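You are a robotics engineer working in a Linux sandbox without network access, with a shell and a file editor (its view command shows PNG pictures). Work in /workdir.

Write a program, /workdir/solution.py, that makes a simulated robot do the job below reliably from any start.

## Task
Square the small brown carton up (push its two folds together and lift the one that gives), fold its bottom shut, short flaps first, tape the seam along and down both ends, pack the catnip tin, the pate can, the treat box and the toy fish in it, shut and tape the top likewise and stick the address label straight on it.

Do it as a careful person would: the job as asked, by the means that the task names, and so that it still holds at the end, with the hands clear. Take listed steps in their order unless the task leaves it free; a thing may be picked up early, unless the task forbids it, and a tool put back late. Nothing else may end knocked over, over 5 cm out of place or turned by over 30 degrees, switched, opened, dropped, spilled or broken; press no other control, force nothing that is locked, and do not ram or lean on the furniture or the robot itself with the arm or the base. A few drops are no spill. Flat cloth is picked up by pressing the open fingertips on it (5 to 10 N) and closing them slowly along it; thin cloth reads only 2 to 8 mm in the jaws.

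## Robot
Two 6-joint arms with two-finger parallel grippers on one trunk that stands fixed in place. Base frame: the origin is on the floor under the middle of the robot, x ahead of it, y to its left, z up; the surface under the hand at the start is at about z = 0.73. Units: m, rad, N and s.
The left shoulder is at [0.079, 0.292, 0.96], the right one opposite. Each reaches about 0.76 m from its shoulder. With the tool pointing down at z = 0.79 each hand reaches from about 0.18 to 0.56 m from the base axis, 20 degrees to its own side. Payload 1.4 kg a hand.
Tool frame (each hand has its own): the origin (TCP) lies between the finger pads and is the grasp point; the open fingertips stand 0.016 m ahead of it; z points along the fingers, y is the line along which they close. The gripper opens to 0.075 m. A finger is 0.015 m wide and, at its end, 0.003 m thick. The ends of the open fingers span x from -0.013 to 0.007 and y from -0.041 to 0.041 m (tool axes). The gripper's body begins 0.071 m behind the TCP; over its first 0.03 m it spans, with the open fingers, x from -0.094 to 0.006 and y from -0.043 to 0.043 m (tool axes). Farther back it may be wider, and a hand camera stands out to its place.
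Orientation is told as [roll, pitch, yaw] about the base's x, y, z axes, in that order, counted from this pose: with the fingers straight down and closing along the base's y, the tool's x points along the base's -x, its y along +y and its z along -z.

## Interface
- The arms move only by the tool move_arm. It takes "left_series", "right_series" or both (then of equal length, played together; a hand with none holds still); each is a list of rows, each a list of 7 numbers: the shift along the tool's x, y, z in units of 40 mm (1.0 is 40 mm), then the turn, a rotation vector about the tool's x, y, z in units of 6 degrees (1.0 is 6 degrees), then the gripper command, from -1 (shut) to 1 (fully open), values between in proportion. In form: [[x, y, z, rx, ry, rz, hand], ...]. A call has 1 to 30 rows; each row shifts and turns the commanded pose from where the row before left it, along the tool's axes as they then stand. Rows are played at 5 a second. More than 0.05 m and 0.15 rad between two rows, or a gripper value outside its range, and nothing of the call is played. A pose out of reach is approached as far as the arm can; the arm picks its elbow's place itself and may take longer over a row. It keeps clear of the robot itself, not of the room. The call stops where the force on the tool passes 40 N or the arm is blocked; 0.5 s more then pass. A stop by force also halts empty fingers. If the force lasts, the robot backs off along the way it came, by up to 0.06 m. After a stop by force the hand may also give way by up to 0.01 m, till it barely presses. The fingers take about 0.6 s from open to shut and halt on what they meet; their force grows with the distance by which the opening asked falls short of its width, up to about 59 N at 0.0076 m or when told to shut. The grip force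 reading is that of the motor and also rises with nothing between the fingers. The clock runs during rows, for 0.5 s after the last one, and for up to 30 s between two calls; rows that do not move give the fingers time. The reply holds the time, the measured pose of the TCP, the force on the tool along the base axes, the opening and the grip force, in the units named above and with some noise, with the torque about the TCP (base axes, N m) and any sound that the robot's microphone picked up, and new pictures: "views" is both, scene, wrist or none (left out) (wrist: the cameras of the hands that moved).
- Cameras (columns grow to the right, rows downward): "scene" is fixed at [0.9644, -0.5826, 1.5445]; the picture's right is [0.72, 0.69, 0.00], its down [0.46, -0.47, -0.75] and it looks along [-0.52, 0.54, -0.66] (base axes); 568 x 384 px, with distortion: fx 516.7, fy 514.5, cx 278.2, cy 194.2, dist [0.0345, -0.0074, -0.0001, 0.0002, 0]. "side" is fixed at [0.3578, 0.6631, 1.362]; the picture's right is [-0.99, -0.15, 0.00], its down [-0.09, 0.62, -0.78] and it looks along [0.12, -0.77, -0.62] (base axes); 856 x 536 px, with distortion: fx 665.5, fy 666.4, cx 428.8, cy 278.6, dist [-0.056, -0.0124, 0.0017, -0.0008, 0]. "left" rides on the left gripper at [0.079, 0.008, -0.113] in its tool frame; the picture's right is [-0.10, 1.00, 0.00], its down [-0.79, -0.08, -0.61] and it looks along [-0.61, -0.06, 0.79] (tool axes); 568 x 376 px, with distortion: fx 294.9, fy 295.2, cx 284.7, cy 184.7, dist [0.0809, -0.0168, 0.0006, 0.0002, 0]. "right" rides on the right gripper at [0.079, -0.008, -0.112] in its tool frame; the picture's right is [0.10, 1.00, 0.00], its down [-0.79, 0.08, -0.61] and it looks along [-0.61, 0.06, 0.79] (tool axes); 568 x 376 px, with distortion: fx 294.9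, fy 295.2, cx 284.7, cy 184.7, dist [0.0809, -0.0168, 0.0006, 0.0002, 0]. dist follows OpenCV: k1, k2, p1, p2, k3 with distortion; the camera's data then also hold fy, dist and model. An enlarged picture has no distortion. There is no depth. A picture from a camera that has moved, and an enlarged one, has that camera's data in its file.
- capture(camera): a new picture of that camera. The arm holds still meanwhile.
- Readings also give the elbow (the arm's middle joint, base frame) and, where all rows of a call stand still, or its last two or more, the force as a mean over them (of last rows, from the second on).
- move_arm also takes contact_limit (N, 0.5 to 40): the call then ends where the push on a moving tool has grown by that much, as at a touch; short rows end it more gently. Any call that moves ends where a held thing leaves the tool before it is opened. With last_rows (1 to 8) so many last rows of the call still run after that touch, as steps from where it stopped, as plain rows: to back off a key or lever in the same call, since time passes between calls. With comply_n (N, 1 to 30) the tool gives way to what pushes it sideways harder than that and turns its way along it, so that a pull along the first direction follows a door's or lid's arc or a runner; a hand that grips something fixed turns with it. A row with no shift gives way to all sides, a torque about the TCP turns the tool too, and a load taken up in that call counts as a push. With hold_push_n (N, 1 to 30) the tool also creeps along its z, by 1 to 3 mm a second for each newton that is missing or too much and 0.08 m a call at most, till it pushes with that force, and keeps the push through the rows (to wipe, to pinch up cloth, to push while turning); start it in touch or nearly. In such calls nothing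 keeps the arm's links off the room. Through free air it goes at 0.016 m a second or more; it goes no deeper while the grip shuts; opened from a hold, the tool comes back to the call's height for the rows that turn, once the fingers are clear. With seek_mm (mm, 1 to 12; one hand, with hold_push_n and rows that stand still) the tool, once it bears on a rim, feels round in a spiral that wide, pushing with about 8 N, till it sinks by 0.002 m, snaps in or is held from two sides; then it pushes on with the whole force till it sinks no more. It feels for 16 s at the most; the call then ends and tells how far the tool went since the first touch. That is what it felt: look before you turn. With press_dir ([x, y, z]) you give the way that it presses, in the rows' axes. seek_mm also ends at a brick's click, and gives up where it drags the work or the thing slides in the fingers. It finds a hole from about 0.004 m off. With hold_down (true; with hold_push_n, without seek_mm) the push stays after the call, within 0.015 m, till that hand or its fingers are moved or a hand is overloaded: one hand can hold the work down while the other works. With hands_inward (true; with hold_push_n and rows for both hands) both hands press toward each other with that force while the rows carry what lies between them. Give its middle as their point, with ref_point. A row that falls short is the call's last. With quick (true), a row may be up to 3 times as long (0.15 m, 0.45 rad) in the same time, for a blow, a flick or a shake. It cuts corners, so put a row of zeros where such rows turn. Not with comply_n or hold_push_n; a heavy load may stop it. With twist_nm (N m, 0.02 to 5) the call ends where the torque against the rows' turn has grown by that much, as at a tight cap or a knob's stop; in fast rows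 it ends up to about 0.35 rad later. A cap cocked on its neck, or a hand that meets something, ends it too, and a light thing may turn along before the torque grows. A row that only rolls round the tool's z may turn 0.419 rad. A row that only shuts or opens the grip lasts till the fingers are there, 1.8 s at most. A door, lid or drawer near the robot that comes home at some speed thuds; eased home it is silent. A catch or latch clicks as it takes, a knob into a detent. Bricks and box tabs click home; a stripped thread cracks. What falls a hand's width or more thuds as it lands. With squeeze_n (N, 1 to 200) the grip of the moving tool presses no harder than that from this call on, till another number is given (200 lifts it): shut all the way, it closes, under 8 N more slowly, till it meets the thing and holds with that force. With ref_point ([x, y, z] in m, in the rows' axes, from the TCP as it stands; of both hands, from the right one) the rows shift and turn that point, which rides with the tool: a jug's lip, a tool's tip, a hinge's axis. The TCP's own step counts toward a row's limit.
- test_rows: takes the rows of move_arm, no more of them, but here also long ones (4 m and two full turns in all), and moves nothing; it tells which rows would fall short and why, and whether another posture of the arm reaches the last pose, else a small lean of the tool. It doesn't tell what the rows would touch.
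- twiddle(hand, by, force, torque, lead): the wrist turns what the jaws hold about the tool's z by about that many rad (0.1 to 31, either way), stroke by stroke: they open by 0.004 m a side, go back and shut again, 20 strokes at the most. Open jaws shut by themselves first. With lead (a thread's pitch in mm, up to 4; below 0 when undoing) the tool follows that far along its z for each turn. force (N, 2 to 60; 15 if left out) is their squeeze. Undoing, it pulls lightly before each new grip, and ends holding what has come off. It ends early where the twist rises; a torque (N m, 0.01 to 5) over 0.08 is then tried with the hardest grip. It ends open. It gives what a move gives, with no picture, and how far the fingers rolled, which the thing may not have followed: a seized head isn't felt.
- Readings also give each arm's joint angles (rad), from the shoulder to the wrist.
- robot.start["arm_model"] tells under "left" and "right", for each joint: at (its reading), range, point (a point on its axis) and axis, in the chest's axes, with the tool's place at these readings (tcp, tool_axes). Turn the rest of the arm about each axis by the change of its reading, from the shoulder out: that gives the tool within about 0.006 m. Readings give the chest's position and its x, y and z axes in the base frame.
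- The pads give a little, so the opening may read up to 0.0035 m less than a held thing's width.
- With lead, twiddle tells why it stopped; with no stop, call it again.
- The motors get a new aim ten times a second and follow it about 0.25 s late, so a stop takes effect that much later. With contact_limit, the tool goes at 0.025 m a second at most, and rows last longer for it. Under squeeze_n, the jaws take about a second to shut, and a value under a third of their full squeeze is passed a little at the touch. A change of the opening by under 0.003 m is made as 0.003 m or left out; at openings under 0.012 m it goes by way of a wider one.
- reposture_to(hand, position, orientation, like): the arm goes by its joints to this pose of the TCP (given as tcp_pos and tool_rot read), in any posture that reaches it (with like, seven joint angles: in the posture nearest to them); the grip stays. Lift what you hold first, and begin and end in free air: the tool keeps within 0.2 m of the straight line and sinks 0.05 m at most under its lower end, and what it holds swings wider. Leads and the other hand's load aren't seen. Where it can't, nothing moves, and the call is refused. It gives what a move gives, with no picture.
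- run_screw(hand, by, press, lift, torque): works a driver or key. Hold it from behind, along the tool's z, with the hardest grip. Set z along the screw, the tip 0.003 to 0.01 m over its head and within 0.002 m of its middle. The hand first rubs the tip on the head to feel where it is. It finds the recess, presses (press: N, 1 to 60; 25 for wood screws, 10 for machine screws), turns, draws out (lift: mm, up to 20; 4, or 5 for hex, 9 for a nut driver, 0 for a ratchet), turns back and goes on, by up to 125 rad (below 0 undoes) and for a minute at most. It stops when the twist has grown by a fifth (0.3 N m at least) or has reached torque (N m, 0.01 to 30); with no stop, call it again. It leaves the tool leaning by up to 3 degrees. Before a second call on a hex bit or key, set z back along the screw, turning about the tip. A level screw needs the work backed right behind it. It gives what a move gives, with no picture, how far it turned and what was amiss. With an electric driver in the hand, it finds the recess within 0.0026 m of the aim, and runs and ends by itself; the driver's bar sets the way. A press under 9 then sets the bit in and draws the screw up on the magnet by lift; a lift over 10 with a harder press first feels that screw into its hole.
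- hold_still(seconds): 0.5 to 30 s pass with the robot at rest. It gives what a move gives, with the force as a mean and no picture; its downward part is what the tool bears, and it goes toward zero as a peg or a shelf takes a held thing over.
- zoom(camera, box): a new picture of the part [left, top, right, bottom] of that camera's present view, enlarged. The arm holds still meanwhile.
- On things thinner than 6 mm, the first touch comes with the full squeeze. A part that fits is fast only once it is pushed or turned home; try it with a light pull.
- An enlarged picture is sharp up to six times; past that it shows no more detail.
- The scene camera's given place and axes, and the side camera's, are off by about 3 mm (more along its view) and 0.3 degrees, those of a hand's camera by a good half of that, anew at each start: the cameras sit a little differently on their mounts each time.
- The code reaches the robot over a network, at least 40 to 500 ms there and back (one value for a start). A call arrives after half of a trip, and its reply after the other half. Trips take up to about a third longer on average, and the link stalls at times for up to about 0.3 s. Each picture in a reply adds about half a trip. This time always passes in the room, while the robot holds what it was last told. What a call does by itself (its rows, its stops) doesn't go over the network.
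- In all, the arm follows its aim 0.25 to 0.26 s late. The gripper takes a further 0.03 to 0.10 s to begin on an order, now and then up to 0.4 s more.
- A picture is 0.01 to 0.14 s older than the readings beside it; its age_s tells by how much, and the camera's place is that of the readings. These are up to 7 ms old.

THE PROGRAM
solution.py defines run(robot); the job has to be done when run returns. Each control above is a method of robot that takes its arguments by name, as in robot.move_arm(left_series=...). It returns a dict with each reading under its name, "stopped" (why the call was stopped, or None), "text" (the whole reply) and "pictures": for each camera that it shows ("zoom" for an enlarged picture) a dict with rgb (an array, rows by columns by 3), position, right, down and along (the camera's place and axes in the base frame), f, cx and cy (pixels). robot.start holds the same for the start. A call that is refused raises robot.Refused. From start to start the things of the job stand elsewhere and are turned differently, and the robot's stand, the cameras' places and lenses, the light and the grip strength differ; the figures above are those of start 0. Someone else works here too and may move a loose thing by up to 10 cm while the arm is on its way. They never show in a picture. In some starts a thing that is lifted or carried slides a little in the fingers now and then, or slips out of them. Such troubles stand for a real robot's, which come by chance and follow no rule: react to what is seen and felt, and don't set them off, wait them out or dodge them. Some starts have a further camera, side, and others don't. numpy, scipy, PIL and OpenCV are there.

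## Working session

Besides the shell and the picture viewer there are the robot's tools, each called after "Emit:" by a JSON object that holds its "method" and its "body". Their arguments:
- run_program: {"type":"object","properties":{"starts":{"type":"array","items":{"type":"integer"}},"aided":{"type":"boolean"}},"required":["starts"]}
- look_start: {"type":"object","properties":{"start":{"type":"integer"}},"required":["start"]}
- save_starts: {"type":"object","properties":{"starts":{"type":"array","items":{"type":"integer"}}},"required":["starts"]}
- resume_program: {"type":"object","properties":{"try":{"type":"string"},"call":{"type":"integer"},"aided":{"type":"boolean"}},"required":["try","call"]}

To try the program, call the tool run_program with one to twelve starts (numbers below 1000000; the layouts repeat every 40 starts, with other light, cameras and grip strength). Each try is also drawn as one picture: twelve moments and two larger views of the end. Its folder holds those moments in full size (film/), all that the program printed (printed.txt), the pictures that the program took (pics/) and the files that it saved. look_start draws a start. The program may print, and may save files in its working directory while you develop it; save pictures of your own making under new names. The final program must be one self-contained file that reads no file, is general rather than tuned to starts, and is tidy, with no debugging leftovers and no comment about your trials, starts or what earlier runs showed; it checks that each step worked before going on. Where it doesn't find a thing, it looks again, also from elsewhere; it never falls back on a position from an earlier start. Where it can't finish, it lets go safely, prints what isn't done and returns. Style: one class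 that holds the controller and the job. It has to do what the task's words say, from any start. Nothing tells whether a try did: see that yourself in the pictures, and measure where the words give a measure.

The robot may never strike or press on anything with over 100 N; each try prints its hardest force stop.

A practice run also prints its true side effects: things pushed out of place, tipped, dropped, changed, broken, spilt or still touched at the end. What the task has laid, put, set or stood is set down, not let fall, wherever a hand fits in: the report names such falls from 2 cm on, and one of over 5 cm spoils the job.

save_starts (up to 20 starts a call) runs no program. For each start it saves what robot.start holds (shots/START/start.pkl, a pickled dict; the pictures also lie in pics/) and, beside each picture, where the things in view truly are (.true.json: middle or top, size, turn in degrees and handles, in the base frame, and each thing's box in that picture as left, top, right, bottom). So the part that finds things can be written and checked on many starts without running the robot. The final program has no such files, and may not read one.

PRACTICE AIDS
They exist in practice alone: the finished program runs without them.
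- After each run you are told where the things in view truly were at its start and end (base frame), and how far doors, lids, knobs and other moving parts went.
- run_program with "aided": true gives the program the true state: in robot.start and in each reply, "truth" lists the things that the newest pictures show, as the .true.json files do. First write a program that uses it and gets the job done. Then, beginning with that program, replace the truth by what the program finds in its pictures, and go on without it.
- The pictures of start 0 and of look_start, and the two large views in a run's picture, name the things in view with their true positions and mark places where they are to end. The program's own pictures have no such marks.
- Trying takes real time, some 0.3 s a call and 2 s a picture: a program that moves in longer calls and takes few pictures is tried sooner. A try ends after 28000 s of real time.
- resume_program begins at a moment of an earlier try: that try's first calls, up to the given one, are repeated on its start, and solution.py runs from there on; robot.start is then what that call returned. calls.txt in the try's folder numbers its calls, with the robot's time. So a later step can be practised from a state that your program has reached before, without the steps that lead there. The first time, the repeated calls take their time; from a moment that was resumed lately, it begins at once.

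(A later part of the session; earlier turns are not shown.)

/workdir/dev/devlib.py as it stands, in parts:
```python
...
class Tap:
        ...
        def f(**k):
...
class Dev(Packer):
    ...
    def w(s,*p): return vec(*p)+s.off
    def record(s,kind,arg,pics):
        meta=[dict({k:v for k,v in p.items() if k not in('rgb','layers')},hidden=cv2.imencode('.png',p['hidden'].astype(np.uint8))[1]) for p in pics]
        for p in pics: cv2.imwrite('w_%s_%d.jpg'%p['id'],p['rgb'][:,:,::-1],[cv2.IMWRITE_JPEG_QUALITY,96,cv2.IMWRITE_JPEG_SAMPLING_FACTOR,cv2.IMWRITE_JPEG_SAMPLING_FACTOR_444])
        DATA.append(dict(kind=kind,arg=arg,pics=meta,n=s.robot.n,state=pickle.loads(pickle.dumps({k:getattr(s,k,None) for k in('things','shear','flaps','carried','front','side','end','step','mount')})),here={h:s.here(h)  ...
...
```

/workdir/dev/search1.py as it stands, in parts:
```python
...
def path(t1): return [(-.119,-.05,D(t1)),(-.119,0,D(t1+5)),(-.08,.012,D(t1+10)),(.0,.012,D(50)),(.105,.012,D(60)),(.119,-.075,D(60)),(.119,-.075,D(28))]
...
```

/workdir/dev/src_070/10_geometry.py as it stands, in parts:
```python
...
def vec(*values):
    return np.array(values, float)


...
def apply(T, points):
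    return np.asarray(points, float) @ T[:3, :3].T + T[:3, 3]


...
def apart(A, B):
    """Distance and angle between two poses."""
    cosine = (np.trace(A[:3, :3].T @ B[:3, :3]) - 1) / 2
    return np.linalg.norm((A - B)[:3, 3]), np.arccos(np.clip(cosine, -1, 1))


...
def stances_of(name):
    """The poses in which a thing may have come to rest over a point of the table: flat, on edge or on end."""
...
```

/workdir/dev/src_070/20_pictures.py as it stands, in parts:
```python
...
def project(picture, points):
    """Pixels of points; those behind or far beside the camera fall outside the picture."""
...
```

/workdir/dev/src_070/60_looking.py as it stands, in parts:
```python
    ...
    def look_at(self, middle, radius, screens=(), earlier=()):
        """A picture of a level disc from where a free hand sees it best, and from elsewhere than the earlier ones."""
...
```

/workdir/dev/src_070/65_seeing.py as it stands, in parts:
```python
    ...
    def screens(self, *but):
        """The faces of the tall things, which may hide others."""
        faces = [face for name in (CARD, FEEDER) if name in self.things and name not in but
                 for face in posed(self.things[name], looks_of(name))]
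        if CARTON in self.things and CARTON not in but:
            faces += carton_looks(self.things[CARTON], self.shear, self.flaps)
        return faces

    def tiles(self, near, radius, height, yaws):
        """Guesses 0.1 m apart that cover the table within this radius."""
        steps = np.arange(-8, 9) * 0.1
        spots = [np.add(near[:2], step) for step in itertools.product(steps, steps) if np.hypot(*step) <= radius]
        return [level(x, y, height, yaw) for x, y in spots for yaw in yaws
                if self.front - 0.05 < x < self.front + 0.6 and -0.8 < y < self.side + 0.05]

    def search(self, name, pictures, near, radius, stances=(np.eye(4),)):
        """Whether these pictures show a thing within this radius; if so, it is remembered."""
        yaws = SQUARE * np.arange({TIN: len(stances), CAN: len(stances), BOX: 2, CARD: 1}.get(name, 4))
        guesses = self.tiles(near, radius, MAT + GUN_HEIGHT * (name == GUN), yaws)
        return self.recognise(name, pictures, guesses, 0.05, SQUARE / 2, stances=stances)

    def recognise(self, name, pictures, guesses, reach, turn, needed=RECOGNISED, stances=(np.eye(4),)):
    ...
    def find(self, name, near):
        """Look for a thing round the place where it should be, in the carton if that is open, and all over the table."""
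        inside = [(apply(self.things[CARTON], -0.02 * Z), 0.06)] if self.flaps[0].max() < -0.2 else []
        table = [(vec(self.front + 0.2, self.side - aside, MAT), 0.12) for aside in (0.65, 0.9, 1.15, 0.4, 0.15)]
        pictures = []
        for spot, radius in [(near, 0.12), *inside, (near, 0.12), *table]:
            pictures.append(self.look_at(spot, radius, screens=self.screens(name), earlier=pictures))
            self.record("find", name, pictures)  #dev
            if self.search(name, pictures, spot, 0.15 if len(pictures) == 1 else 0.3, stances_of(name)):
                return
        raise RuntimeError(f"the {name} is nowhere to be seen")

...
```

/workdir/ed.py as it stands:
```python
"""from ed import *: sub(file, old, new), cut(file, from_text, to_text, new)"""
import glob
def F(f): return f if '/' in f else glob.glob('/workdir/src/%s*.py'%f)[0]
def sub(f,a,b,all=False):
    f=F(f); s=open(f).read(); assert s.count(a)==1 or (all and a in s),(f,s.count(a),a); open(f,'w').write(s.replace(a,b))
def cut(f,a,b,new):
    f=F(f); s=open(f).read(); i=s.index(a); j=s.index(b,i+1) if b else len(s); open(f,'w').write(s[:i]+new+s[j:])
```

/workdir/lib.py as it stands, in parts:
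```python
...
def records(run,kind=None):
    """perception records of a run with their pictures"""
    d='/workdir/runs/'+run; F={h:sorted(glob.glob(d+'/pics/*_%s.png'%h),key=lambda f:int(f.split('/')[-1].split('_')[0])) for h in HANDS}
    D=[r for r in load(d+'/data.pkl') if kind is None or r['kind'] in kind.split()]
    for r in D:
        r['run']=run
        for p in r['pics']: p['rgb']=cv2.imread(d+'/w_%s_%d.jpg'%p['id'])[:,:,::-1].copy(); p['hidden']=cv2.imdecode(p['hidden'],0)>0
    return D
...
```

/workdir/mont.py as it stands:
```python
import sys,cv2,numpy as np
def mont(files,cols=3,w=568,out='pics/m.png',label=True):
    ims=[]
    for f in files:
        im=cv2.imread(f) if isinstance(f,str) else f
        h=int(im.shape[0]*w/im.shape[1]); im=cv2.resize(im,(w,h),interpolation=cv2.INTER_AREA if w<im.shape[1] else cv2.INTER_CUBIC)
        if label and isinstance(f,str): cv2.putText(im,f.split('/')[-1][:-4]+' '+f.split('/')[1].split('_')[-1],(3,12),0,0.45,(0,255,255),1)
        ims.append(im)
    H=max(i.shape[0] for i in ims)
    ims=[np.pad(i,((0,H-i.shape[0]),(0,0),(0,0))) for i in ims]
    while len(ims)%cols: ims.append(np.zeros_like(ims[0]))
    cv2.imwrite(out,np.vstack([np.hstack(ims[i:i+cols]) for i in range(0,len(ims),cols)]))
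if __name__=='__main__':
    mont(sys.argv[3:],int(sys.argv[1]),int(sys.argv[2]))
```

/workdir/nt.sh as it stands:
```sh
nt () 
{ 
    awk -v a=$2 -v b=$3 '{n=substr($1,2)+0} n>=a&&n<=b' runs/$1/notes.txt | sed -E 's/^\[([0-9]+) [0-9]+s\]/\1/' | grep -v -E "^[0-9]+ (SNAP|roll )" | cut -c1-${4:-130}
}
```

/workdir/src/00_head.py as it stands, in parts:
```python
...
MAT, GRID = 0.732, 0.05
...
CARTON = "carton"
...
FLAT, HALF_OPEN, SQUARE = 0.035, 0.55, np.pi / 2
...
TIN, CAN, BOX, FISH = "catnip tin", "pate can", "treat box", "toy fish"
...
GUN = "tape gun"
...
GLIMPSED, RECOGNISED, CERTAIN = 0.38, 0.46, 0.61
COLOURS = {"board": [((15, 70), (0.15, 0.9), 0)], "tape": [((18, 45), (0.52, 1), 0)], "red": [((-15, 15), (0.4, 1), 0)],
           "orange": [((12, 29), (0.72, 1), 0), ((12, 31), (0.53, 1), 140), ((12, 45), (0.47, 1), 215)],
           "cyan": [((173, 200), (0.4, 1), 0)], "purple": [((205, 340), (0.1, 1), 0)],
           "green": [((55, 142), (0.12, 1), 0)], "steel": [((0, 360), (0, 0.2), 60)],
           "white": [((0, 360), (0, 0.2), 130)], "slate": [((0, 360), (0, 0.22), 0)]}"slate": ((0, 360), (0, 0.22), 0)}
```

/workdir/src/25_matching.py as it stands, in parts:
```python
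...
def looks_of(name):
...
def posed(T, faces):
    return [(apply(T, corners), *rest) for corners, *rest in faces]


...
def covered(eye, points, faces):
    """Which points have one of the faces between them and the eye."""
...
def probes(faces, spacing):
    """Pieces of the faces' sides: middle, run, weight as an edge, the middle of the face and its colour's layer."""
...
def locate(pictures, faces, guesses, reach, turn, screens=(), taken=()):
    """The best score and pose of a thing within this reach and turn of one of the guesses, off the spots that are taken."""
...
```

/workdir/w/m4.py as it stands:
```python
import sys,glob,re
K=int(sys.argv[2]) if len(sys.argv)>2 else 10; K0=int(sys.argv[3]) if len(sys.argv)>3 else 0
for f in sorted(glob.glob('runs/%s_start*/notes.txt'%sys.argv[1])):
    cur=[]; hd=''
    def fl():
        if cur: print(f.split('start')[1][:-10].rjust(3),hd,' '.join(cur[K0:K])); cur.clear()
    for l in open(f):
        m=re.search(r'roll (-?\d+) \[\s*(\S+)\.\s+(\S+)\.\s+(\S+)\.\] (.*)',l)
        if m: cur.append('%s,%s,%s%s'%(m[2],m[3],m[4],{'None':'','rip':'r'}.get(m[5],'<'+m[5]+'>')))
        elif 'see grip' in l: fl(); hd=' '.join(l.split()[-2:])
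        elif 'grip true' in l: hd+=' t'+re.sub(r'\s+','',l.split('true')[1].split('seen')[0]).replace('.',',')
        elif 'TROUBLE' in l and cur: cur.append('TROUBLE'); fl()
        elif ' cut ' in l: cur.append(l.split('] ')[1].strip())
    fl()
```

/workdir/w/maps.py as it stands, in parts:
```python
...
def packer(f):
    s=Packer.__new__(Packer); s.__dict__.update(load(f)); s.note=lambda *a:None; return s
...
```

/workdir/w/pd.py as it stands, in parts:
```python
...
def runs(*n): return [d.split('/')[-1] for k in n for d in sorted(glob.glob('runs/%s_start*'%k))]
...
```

```bash
cd /workdir && cat > /tmp/e.py <<'E'
from ed import *
sub('00',''']}"slate": ((0, 360), (0, 0.22), 0)}''',']}')
E
./r /tmp/e.py; cat > w/q4.py <<'E'
from w.pd import *
import lib
VAR=[[((12,30),(.5,1),0)], COLOURS['orange'], COLOURS['orange'][:2]]
def scores(pics,f):
    o=[]
    for v in VAR:
        COLOURS['orange']=v
        for p in pics: p.pop('layers',None)
        o.append(f())
    return o
def fmt(o): return '/'.join('%.0f'%(100*x[0]) for x in o)
A={}
for run in runs(*sys.argv[1:]):
    if not os.path.exists('runs/%s/data.pkl'%run): continue
    R=records(run,'see find survey'); out=[]
    for r in R:
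        if r['kind']=='survey' and not os.path.exists('runs/%s/ck_1.pkl'%run): continue
        if r['kind']=='survey': continue
        s=packer(r); P=r['pics']
        if r['kind']=='see' and r['arg']==BOX:
            o=scores(P,lambda:locate(P,looks_of(BOX),[s.things[BOX]],.012,.25)); A.setdefault('see',[]).append([x[0] for x in o])
        if r['kind']=='find' and BOX in s.things:
            P=P[-1:]; c=P[0]['pose']; at=c[:3,3]+c[:3,2]*(MAT-c[2,3])/c[2,2]
            g=s.tiles(at,.25,MAT,(0,SQUARE)); o=scores(P,lambda:locate(P,looks_of(BOX),g,.05,SQUARE/2,s.screens(BOX)))
            out.append('%s:%s@%s'%(r['arg'][-3:],fmt(o),'/'.join('%.0f'%(100*apart(x[1],s.things[BOX])[0]) for x in o)))
    print(run,*out,flush=True)
a=np.array(A['see']); print(np.percentile(a,[2,5,10,50],axis=0))
E
./r w/q4.py 070 & ./r w/q4.py 069 068; wait
```

```text
069_start24 tin:28/26/26@62/62/62
070_start101 tin:0/31/0@45/47/45
070_start106
070_start119
070_start135 can:47/20/20@79/79/79 can:23/23/23@97/97/97 can:41/37/37@2/2/2Traceback (most recent call last):
  File "/workdir/w/q4.py", line 24, in <module>
    g=s.tiles(at,.25,MAT,(0,SQUARE)); o=scores(P,lambda:locate(P,looks_of(BOX),g,.05,SQUARE/2,s.screens(BOX)))
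                                        ~~~~~~^^^^^^^^^^^^^^^^^^^^^^^^^^^^^^^^^^^^^^^^^^^^^^^^^^^^^^^^^^^^^^^^
  File "/workdir/w/q4.py", line 9, in scores
    o.append(f())
             ~^^
  File "/workdir/w/q4.py", line 24, in <lambda>
    g=s.tiles(at,.25,MAT,(0,SQUARE)); o=scores(P,lambda:locate(P,looks_of(BOX),g,.05,SQUARE/2,s.screens(BOX)))
                                                        ~~~~~~^^^^^^^^^^^^^^^^^^^^^^^^^^^^^^^^^^^^^^^^^^^^^^^
  File "<string>", line 798, in locate
IndexError: list index out of range
Traceback (most recent call last):
  File "/workdir/w/q4.py", line 24, in <module>
    g=s.tiles(at,.25,MAT,(0,SQUARE)); o=scores(P,lambda:locate(P,looks_of(BOX),g,.05,SQUARE/2,s.screens(BOX)))
                                        ~~~~~~^^^^^^^^^^^^^^^^^^^^^^^^^^^^^^^^^^^^^^^^^^^^^^^^^^^^^^^^^^^^^^^^
  File "/workdir/w/q4.py", line 9, in scores
    o.append(f())
             ~^^
  File "/workdir/w/q4.py", line 24, in <lambda>
    g=s.tiles(at,.25,MAT,(0,SQUARE)); o=scores(P,lambda:locate(P,looks_of(BOX),g,.05,SQUARE/2,s.screens(BOX)))
                                                        ~~~~~~^^^^^^^^^^^^^^^^^^^^^^^^^^^^^^^^^^^^^^^^^^^^^^^
  File "<string>", line 798, in locate
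IndexError: list index out of range
```

```bash
cd /workdir && sed -i "s/            g=s.tiles(at,.25,MAT,(0,SQUARE)); o=/            g=s.tiles(at,.25,MAT,(0,SQUARE))\n            if not g: continue\n            o=/" w/q4.py; ./r w/q4.py 070 > /tmp/o1 & ./r w/q4.py 069 068 > /tmp/o2; wait; grep -h "[:\[]" /tmp/o1 /tmp/o2
```

```text
070_start101 tin:0/31/0@45/47/45
070_start135 can:47/20/20@79/79/79 can:23/23/23@97/97/97 can:41/37/37@2/2/2
070_start151 box:22/42/22@15/25/15 gun:9/11/9@55/72/55 gun:29/29/29@17/17/17 gun:69/81/69@0/0/0 gun:74/73/73@0/0/0 gun:4/4/4@99/99/99 gun:15/15/15@99/99/99
070_start51 can:30/34/30@55/53/55
070_start57 box:32/29/25@7/33/7 box:54/31/31@43/50/50
070_start81 ish:59/55/55@0/2/2 gun:27/23/23@65/64/64 gun:0/0/0@64/64/64 gun:8/6/6@41/41/41 gun:21/20/20@4/4/4 gun:22/21/19@6/6/6 gun:27/39/27@45/53/45
[[0.601 0.581 0.581]
 [0.604 0.61  0.606]
 [0.623 0.659 0.609]
 [0.716 0.72  0.696]]
069_start24 tin:28/26/26@62/62/62
069_start28 gun:6/8/0@98/98/50 gun:9/9/9@69/69/69 gun:6/30/6@31/32/31 gun:20/27/20@6/52/6 gun:9/0/0@62/67/67 gun:0/0/0@102/102/102
069_start30 box:60/74/63@6/6/6
069_start32 tin:22/0/0@34/48/48
069_start36 ish:55/61/56@0/0/0
069_start37 tin:13/53/12@35/48/43
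069_start60 ish:38/40/30@26/57/19 ish:62/74/61@1/1/1 gun:35/37/31@36/47/36
069_start61 box:80/79/79@0/0/0 can:32/32/32@29/29/29 can:26/26/26@35/35/35 can:71/65/65@1/1/1 can:0/0/0@62/62/62 can:3/3/3@41/41/41 can:3/10/3@55/57/57 can:0/4/0@78/74/78 can:48/38/38@1/1/1 can:17/31/17@51/41/41
069_start79 box:8/10/13@8/9/15 box:75/68/67@10/10/10 tin:25/47/25@64/65/64 gun:39/39/39@49/49/49
068_start20 can:66/66/64@1/1/1 can:12/12/12@38/38/38 box:41/38/37@6/9/9 box:5/5/5@38/38/38 tin:22/40/17@14/49/29 tin:64/84/70@0/0/0
068_start21 can:11/6/6@19/5/5 can:64/71/63@0/0/0 box:37/42/38@5/5/5 box:54/67/53@5/5/5 tin:44/80/44@0/0/0 tin:13/13/13@6/6/6
068_start23 can:8/23/0@21/54/20 can:0/20/0@28/58/28 box:59/53/53@1/1/1 box:41/43/41@3/2/2 box:57/77/67@7/7/7 tin:28/20/20@35/36/36 tin:33/34/32@27/6/27
068_start39 can:18/18/18@59/59/59 can:23/23/23@38/38/38 box:55/55/54@4/4/3 box:29/36/29@6/14/6 tin:78/78/78@0/0/0
[[0.304 0.39  0.326]
 [0.433 0.552 0.473]
 [0.566 0.596 0.563]
 [0.674 0.692 0.664]]
```

```bash
cd /workdir && sed -i "s/^VAR=.*/O=COLOURS['orange'][:2]; VAR=[O,O+[((12,45),(.6,1),215)],O+[((12,45),(.55,1),215)]]/" w/q4.py; ./r w/q4.py 070 > /tmp/o1 & ./r w/q4.py 069 068 > /tmp/o2; wait; grep -h "[:\[]" /tmp/o1 /tmp/o2 | sed -E 's/ [a-z]{3}:[12]?[0-9]\/[12]?[0-9]\/[12]?[0-9]@[0-9/]*//g'
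```

```text
070_start101
070_start135 can:37/37/37@2/2/2
070_start151 gun:69/78/80@0/0/0 gun:73/73/73@0/0/0
070_start51 can:30/30/30@55/55/55
070_start57 box:31/31/31@50/50/50
070_start81 ish:55/55/55@2/2/2 gun:27/39/39@45/53/53
[[0.581 0.581 0.581]
 [0.606 0.61  0.61 ]
 [0.609 0.656 0.658]
 [0.696 0.71  0.712]]
069_start24
069_start28
069_start30 box:63/63/67@6/6/6
069_start32
069_start36 ish:56/56/57@0/0/0
069_start37
069_start60 ish:30/30/30@19/19/19 ish:61/65/69@1/1/1 gun:31/31/33@36/36/31
069_start61 box:79/79/79@0/0/0 can:32/32/32@29/29/29 can:65/65/65@1/1/1 can:38/38/38@1/1/1 can:17/29/31@41/41/41
069_start79 box:67/67/67@10/10/10 gun:39/39/39@49/49/49
068_start20 can:64/64/64@1/1/1 box:37/37/37@9/9/9 tin:70/70/71@0/0/0
068_start21 can:63/63/64@0/0/0 box:38/38/38@5/5/5 box:53/53/53@5/5/5 tin:44/44/44@0/0/0
068_start23 box:53/53/53@1/1/1 box:41/41/41@2/2/2 box:67/74/76@7/7/7 tin:32/32/32@27/27/27
068_start39 box:54/54/54@3/3/3 tin:78/78/78@0/0/0
[[0.326 0.326 0.33 ]
 [0.473 0.496 0.516]
 [0.563 0.565 0.568]
 [0.664 0.679 0.683]]
```

```bash
cd /workdir && cat > /tmp/e.py <<'E'
from ed import *
sub('00','((12, 45), (0.47, 1), 215)','((12, 45), (0.58, 1), 215)')
sub('65','def search(self, name, pictures, near, radius, stances=(np.eye(4),)):','def search(self, name, pictures, near, radius, needed=RECOGNISED, stances=(np.eye(4),)):')
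sub('65','return self.recognise(name, pictures, guesses, 0.05, SQUARE / 2, stances=stances)','return bool(guesses) and self.recognise(name, pictures, guesses, 0.05, SQUARE / 2, needed, stances)')
cut('65','        inside = [(apply','            self.record("find"','''        inside = [(apply(self.things[CARTON], -0.02 * Z), 0.06, CERTAIN)] if self.flaps[0].max() < -0.2 else []
        table = [(vec(self.front + 0.2, self.side - aside, MAT), 0.12, RECOGNISED) for aside in (0.65, 0.9, 1.15, 0.4, 0.15)]
        pictures, nearby = [], (near, 0.12, RECOGNISED)
        for spot, radius, needed in [nearby, *inside, nearby, *table, (near, 0.12, GLIMPSED)]:
            pictures.append(self.look_at(spot, radius, screens=self.screens(name), earlier=pictures))
''')
sub('65','else 0.3, stances_of(name)):','else 0.3, needed, stances_of(name)):')
E
./r /tmp/e.py; . ./nt.sh; nt 070_start44 296 310 200; nt 070_start49 292 303 200; nt 070_start151 790 802 200; ls runs/070_start44/*trouble* runs/070_start151/*trouble* runs/070_start81/*trouble* runs/070_start106/*trouble*; grep -n "def press_pose" -A8 src/*.py
```

```text
299 see grip 0.41 2
300 pick tape 0.61 [0.06, 0, 1.22, 0.95] [0, -0.06, 1.3, 0.95]
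300 pick right 1 [0.06, 0, 0.3, 0.95]
303 shut right tip [0.452 0.07  0.94 ] err mm [-1.4  1.  -1.1] deg [-0.3 -0.2 -0.1] F [-0.9, 0.5, 5.6] open 0.075
304 shut right tip [0.453 0.07  0.926] err mm [ 0.3  0.3 -3. ] deg [-0.5 -0.5 -0.2] F [-0.9, 0.5, 10.0] open 0.075
305 shut right tip [0.456 0.071 0.92 ] err mm [3.1 1.5 3.7] deg [ 0.3 -1.5 -0.2] F [0.2, 0.2, 12.3] open 0.075
306 shut right tip [0.465 0.08  0.918] err mm [14.5  6.2  1.9] deg [ 0.9 -2.6 -1.3] F [-2.0, 2.1, 6.5] open 0.0746
307 shut right tip [0.465 0.079 0.918] err mm [11.6  9.3  4.3] deg [ 1.  -3.2 -0.5] F [0.1, 3.0, 10.5] open 0.0746
308 shut right tip [0.465 0.079 0.919] err mm [11.  11.1  7.8] deg [ 2.2 -2.9 -0.2] F [2.8, 3.6, 18.2] open 0.0746
308 TROUBLE one long flap lies on the other require < shut_long_flaps < tape_seam < achieve
292 see grip 0.49 0
293 pick tape 0.83 [0.06, 0, 1.1, 0.95] [0, -0.06, 1.3, 0.95]
293 pick right 1 [0.06, 0, 0.3, 0.95]
297 shut right tip [0.456 0.058 0.939] err mm [ 0.5 -2.7 -2. ] deg [-0.7 -0.1 -0.5] F [0.0, 1.0, 5.4] open 0.0747
298 shut right tip [0.456 0.057 0.925] err mm [ 0.6 -4.3 -3.9] deg [-1.   0.1 -0.6] F [-0.2, -0.3, 9.8] open 0.0747
299 shut right tip [0.459 0.059 0.918] err mm [ 3.6 -2.3  1.6] deg [-0.5 -0.7 -0.6] F [-0.3, -0.1, 11.6] open 0.0744
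300 shut right tip [0.456 0.065 0.916] err mm [ 2.2 -1.  -0.5] deg [-0.1 -0.2 -0.7] F [-2.8, -1.4, 8.0] open 0.0744
301 shut right tip [0.457 0.061 0.916] err mm [ 1.5 -0.5  1.6] deg [ 0.1 -0.2 -0.2] F [-0.9, -0.4, 12.7] open 0.0744
302 shut right tip [0.458 0.06  0.915] err mm [2.  0.4 4.2] deg [ 0.5 -0.2  0.1] F [-0.2, -0.2, 15.9] open 0.0744
790 see grip 0.4 1
791 pick tape 0.56 [0.06, 0, 1.22, 0.95] [0, -0.06, 1.3, 0.95]
791 pick right 1 [0.06, 0, 0.3, 0.95]
795 shut right tip [0.431 0.091 0.865] err mm [ 3.1 -4.  -1.5] deg [-0.8 -0.8 -0.6] F [-0.7, 0.6, 4.6] open 0.0749
796 shut right tip [0.435 0.091 0.854] err mm [ 7.9 -5.9 -1.2] deg [-0.7 -2.1 -1.3] F [-1.0, -1.0, 9.0] open 0.0749
797 shut right tip [0.438 0.092 0.846] err mm [10.4 -4.8  4.4] deg [-0.4 -2.5 -1.6] F [0.1, -2.4, 13.9] open 0.0749
798 shut right tip [0.433 0.102 0.844] err mm [8.9 0.3 1.8] deg [ 0.3 -2.3 -1.1] F [-3.6, -0.7, 7.5] open 0.0749
799 shut right tip [0.437 0.098 0.843] err mm [9.2 0.7 3.3] deg [ 0.3 -1.9 -0.9] F [-2.7, -0.2, 11.3] open 0.0749
800 shut right tip [0.438 0.097 0.844] err mm [9.8 2.  6.7] deg [ 0.9 -1.9 -0.7] F [-0.6, -0.3, 17.0] open 0.0749
800 TROUBLE one long flap lies on the other require < shut_long_flaps < tape_seam < achieve
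runs/070_start106/s0349_trouble_side.jpg
runs/070_start151/s0087_trouble_side.jpg
runs/070_start151/s0348_trouble_side.jpg
runs/070_start151/s0354_trouble_side.jpg
runs/070_start151/s0377_trouble_side.jpg
runs/070_start151/s0399_trouble_side.jpg
runs/070_start151/s0801_trouble_side.jpg
runs/070_start151/s0839_trouble_side.jpg
runs/070_start151/s0873_trouble_side.jpg
runs/070_start44/s0309_trouble_side.jpg
runs/070_start44/s0345_trouble_side.jpg
runs/070_start44/s0361_trouble_side.jpg
runs/070_start44/s0384_trouble_side.jpg
runs/070_start44/s0415_trouble_side.jpg
runs/070_start44/s0433_trouble_side.jpg
runs/070_start44/s0476_trouble_side.jpg
runs/070_start81/s0049_trouble_side.jpg
runs/070_start81/s0338_trouble_side.jpg
runs/070_start81/s0382_trouble_side.jpg
runs/070_start81/s0387_trouble_side.jpg
runs/070_start81/s0418_trouble_side.jpg
runs/070_start81/s0419_trouble_side.jpg
runs/070_start81/s0420_trouble_side.jpg
runs/070_start81/s0421_trouble_side.jpg
runs/070_start81/s0422_trouble_side.jpg
runs/070_start81/s0423_trouble_side.jpg
src/10_geometry.py:164:def press_pose(along, across, bearing, tilt):
src/10_geometry.py-165-    """Tool pose in the seam's frame with both fingertips on the carton's top."""
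src/10_geometry.py-166-    return level(along, across, 0, bearing) @ tool(0 * Z, X * np.sin(tilt) - Z * np.cos(tilt), Y)
src/10_geometry.py-167-
src/10_geometry.py-168-
src/10_geometry.py-169-def dabs(place, spots, tilt, bearing, roll):
src/10_geometry.py-170-    """Tool poses that press the fingertips on one spot of the label after the other."""
src/10_geometry.py-171-    return [shifted(place @ press_pose(*spot, bearing, tilt) @ level(0, 0, 0, roll), up * Z)
src/10_geometry.py-172-            for spot in spots for up in (0.018, -0.008, 0.018)]
```

```bash
cd /workdir && cat > /tmp/a.py <<'E'
import cv2,numpy as np,sys
F=['070_start44/s0309','070_start44/s0345','070_start151/s0348','070_start151/s0801','070_start151/s0839','070_start81/s0382']
ims=[]
for f in F:
    im=cv2.imread('runs/%s_trouble_side.jpg'%f); H,W=im.shape[:2]; im=im[int(H*.1):int(H*.8),int(W*.25):int(W*.8)]; ims.append(cv2.resize(im,(600,480),interpolation=cv2.INTER_CUBIC))
cv2.imwrite('pics/m.png',np.vstack([np.hstack(ims[:3]),np.hstack(ims[3:])]))
E
python3 /tmp/a.py
```

```text
(no output)
```

View /workdir/pics/m.png

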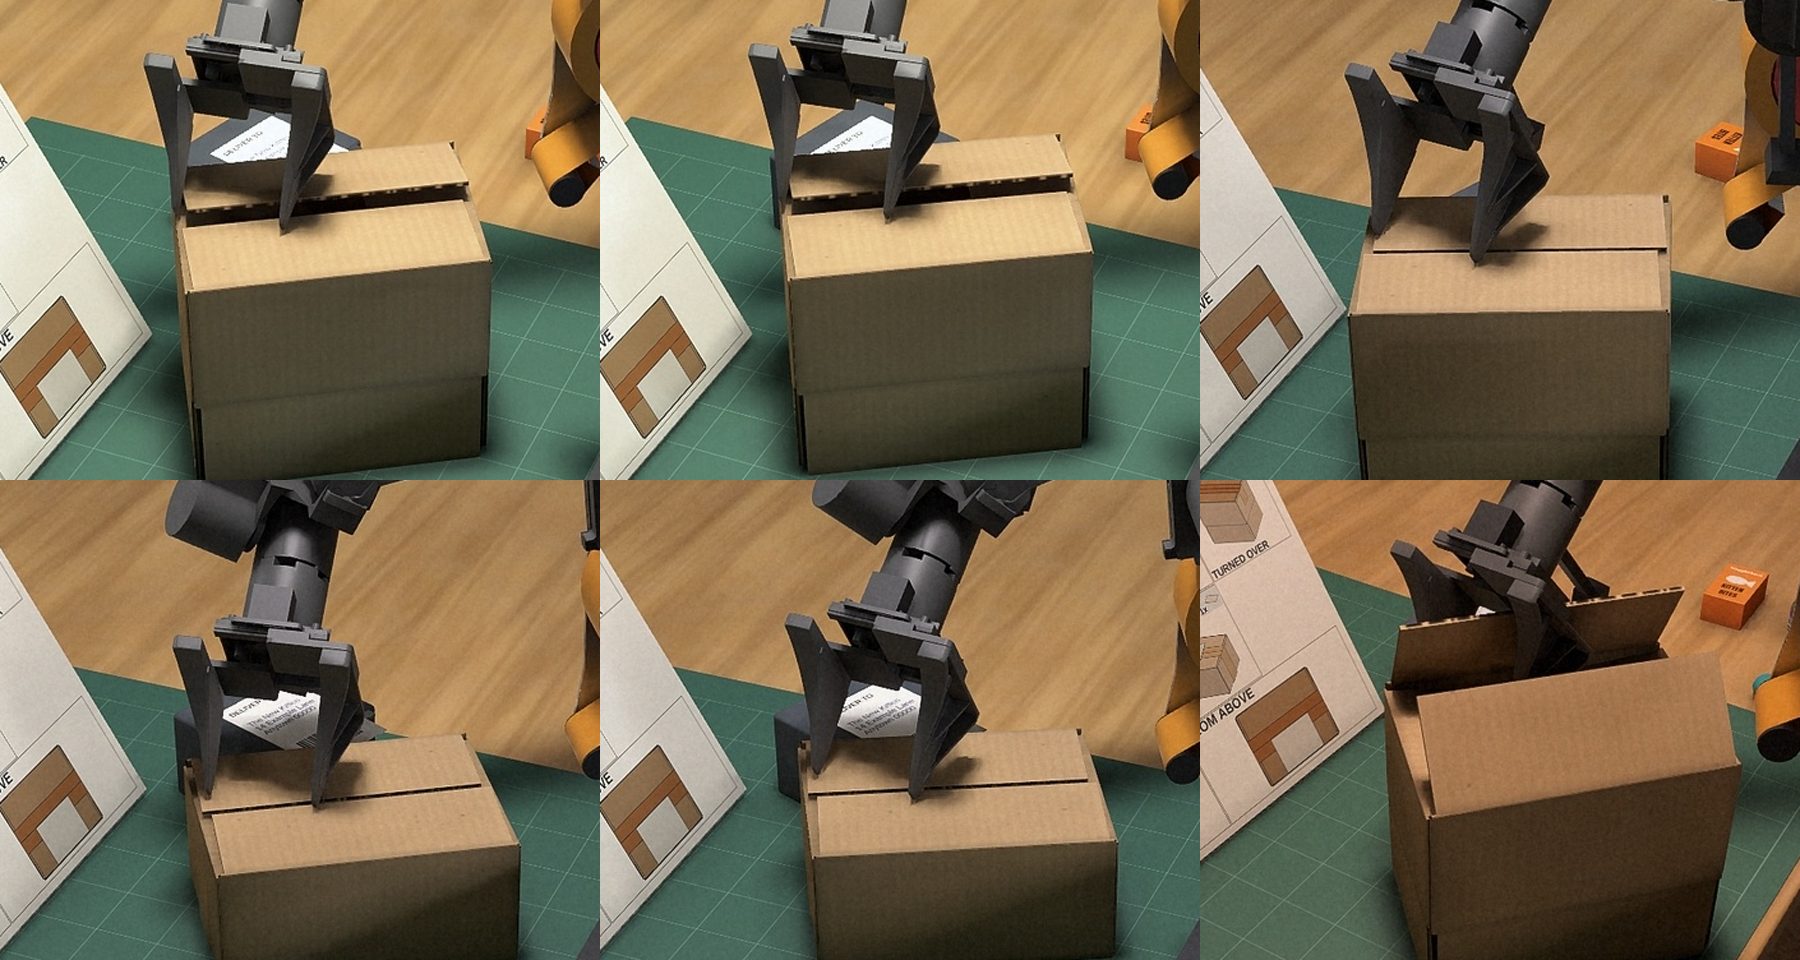

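```bash
cd /workdir && . ./nt.sh; nt 070_start81 255 420 190 | grep -v " stance "
```

```text
256 astride left tip [0.383 0.089 0.923] err mm [ 8.4 -6.6 21.9] deg [-2.8 -2.3 -0. ] F [-0.9, 2.3, 13.4] open 0.0445
266 fold 4 6 8 14 29 50 70 85
274 see carton 0.76 [0.405 0.038 0.859] yaw 24 up 1 shear 90 [54. 96. 47. 94.]
275 DONE fold_long_flaps real 1067 cpu 103
275 pick place 0.83 False [0.4  0.04] 0.4 now 0.83
277 see tape gun 0.72 [0.239 0.514] -70 
284 travel left room -0.004
288 see grip 0.22 20
288 travel left room -0.004
300 see tape gun 0.67 [0.247 0.507] -69 
306 TEXT stopped in row 2 (left hand): the held thing left the tool; the commanded pose is now the measured one
309 travel left room -0.0039
314 see grip 0.13 -5
314 travel left room -0.004
325 see tape gun 0.59 [0.239 0.513] -67 
332 travel left room -0.004
335 see carton 0.26 [0.247 0.081 0.859] yaw -12 up 1 shear 90 [54. 96. 47. 94.]
335 see carton 0.54 [0.26  0.105 0.859] yaw -97 up 1 shear 90 [54. 96. 47. 94.]
337 see carton 0.65 [0.26  0.108 0.859] yaw -97 up 1 shear 90 [54. 94. 16. 88.]
337 TROUBLE the carton is not where it was require < tape_seam < achieve
339 travel left room -0.0047
348 see carton 0.64 [0.261 0.111 0.859] yaw -98 up 1 shear 90 [38. 97. 16. 88.]
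348 pick place 0.83 False [0.4  0.04] 0.4 now -2.56
348 pick shift 0.47 [1, -0.3, 'left', 4, 1]
359 see carton 0.73 [0.394 0.041 0.859] yaw 23 up 1 shear 90 [17. 89. 40. 94.]
361 see tape gun 0.72 [0.245 0.516] -69 
369 travel left room -0.0059
372 see grip 0.46 1
373 pick tape 0.83 [0.06, 0, 1.1, 0.95] [0, -0.06, 1.3, 0.95]
373 pick right 1 [0.06, 0, 0.3, 0.95]
376 shut right tip [0.445 0.046 0.926] err mm [ -2.9 -11.  -15. ] deg [-2.9  1.6 -0.9] F [1.1, -0.8, 4.8] open 0.0746
377 shut right tip [0.444 0.049 0.923] err mm [ -0.3 -16.   -6.1] deg [-3.6  0.8 -1.4] F [0.1, -1.7, 12.2] open 0.0748
378 shut right tip [0.444 0.048 0.915] err mm [ -0.2 -16.4  -1.2] deg [-3.6  0.1 -1.7] F [-0.1, -1.7, 14.9] open 0.0746
379 shut right tip [0.443 0.053 0.892] err mm [  0.4 -16.4 -24.1] deg [-4.4  2.9 -4. ] F [-3.4, -0.9, 4.6] open 0.0749
380 shut right tip [0.442 0.053 0.893] err mm [ -2.6 -12.1 -21.2] deg [-4.1  2.9 -3.2] F [1.6, 2.9, 11.0] open 0.0747
381 shut right tip [0.443 0.052 0.893] err mm [ -2.2 -11.3 -18.1] deg [-3.8  2.9 -3.4] F [2.8, 3.0, 17.6] open 0.075
381 TROUBLE the long flaps do not close require < shut_long_flaps < tape_seam < achieve
384 travel left room -0.0059
385 TEXT heard: thud | stopped in row 17 (left hand): the held thing left the tool; the commanded pose is now the measured one
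386 TROUBLE the tape gun is not in the hand check_hold < send < send < travel < reach < put_down < back_off < achieve
391 see carton 0.74 [ 0.4   -0.002  0.859] yaw 39 up 1 shear 90 [ 17. 100.  40.  95.]
391 pick place 0.83 False [0.4  0.04] 0.4 now -0.26
391 pick shift 1 [1, 0.3, 'right', 6, 1]
401 see tape gun 0.17 [0.521 0.213] -170 
403 see tape gun 0.25 [0.224 0.263] -87 
405 see tape gun 0.22 [0.177 0.026] 44 
407 see tape gun 0.17 [ 0.385 -0.435] -171 
409 see tape gun 0.18 [ 0.385 -0.435] -171 
411 see tape gun 0.54 [0.564 0.032] 149 
417 see carton 0.75 [0.398 0.04  0.859] yaw 22 up 1 shear 90 [ 24. 100.  42.  95.]
417 pick gun -0.98 [True, -0.3]
417 pick gun -0.98 [True, -0.3]
417 TROUBLE the tape gun is out of reach carry < achieve
418 pick gun -0.98 [True, -0.3]
418 pick gun -0.98 [True, -0.3]
418 TROUBLE the tape gun is out of reach carry < achieve
419 pick gun -0.98 [True, -0.3]
419 pick gun -0.98 [True, -0.3]
419 TROUBLE the tape gun is out of reach carry < achieve
420 pick gun -0.98 [True, -0.3]
420 pick gun -0.98 [True, -0.3]
420 TROUBLE the tape gun is out of reach carry < achieve
```

```bash
cd /workdir && . ./nt.sh; nt 070_start106 333 445 230 | grep -v " stance \| shut " | awk '{ if ($2=="roll") {printf "%s ", $0} else print }' | sed -E 's/[0-9]+ roll //g; s/ +/ /g; s/\. / /g; s/\.\]/]/g'
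```

```text
348 TEXT heard: snap, rip
348 TROUBLE the tape has torn require < roll < tape_seam < achieve
352 TEXT heard: snap
361 see carton 0.8 [0.398 0.144 0.859] yaw 25 up 1 shear 90 [78 97 78 96]
363 see carton 0.8 [0.398 0.144 0.859] yaw 25 up 1 shear 90 [77 97 78 96]
365 see tape gun 0.69 [0.153 0.573] -46 
373 see grip 0.51 0
374 pick tape 0.93 [0.06, 0, 1.1, 0.95] [0, -0.06, 1.3, 0.95]
374 pick right 1 [0.06, 0, 0.3, 0.95]
416 TEXT heard: snap
416 cut 0.67 snap
427 see carton 0.75 [0.397 0.147 0.859] yaw 26 up 1 shear 90 [90 97 90 96]
427 tape [-10 -17 -16 -21 -15 -19 -11 -14 -5 -8 3 2 13 10 23 25 33 33 40 40] [51 0 53 0 53 0 53 0 54 0 56 0 56 0 58 0 58 0 62 0]
429 see carton 0.71 [0.397 0.146 0.859] yaw 26 up 1 shear 90 [74 97 28 96]
431 see tape gun 0.69 [0.15 0.574] -46 
441 see grip 0.5 1
442 pick tape 0.94 [0.06, 0, 1.1, 0.95] [0, -0.06, 1.3, 0.95]
442 pick right 1 [0.06, 0, 0.3, 0.95]
```

```bash
cd /workdir && python3 w/m4.py 070 | grep "^106\|start106" | cut -c1-330 | head -3; cat > w/q5.py <<'E'
from w.pd import *
ims=[]
R=[r for r in records('070_start106','carton') if r['n']==427][0]
for p in R['pics']: 
    im=p['rgb'][:,:,::-1].copy(); im[p['hidden']]=im[p['hidden']]//4*3; ims.append(im)
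ims.append(cv2.resize(cv2.imread('runs/070_start106/s0349_trouble_side.jpg'),(568,376)))
for r in records('070_start81','grip'):
    p=r['pics'][0]; im=p['rgb'][:,:,::-1].copy(); P=probes(posed(r['arg'],looks_of(GUN)),.006)[0]
    for uv in project(p,P[~covered(p['pose'][:3,3],P,posed(r['arg'],looks_of(GUN)))]): cv2.circle(im,tuple(np.clip(uv,-9,999).astype(int)),1,(255,0,255),-1)
    ims.append(im)
for f in ('s0338','s0387','s0418'): ims.append(cv2.resize(cv2.imread('runs/070_start81/%s_trouble_side.jpg'%f),(568,376)))
cv2.imwrite('pics/m.png',np.vstack([np.hstack(ims[i:i+3]) for i in (0,3,6)]))
E
./r w/q5.py
```

```text
106 0.45 4 -120,5,-58 -119,-3,-46r -119,-2,-38 -120,-2,-26 -119,-2,-17 -115,-3,3 -98,1,12 -89,1,10 -84,0,10<snap, rip> TROUBLE
106 0.51 0 -118,1,-53r -117,2,-45 -117,2,-38r -116,2,-29 -116,-2,-14 -113,-5,2 -96,-1,13 -87,3,9 -82,-0,10r -73,-0,10
106 0.5 1 -118,4,-56 -117,0,-46r -118,-1,-39r -118,-1,-28 -116,-2,-13 -114,-4,3 -99,-0,13 -89,1,10 -84,-0,11r -77,1,11
```

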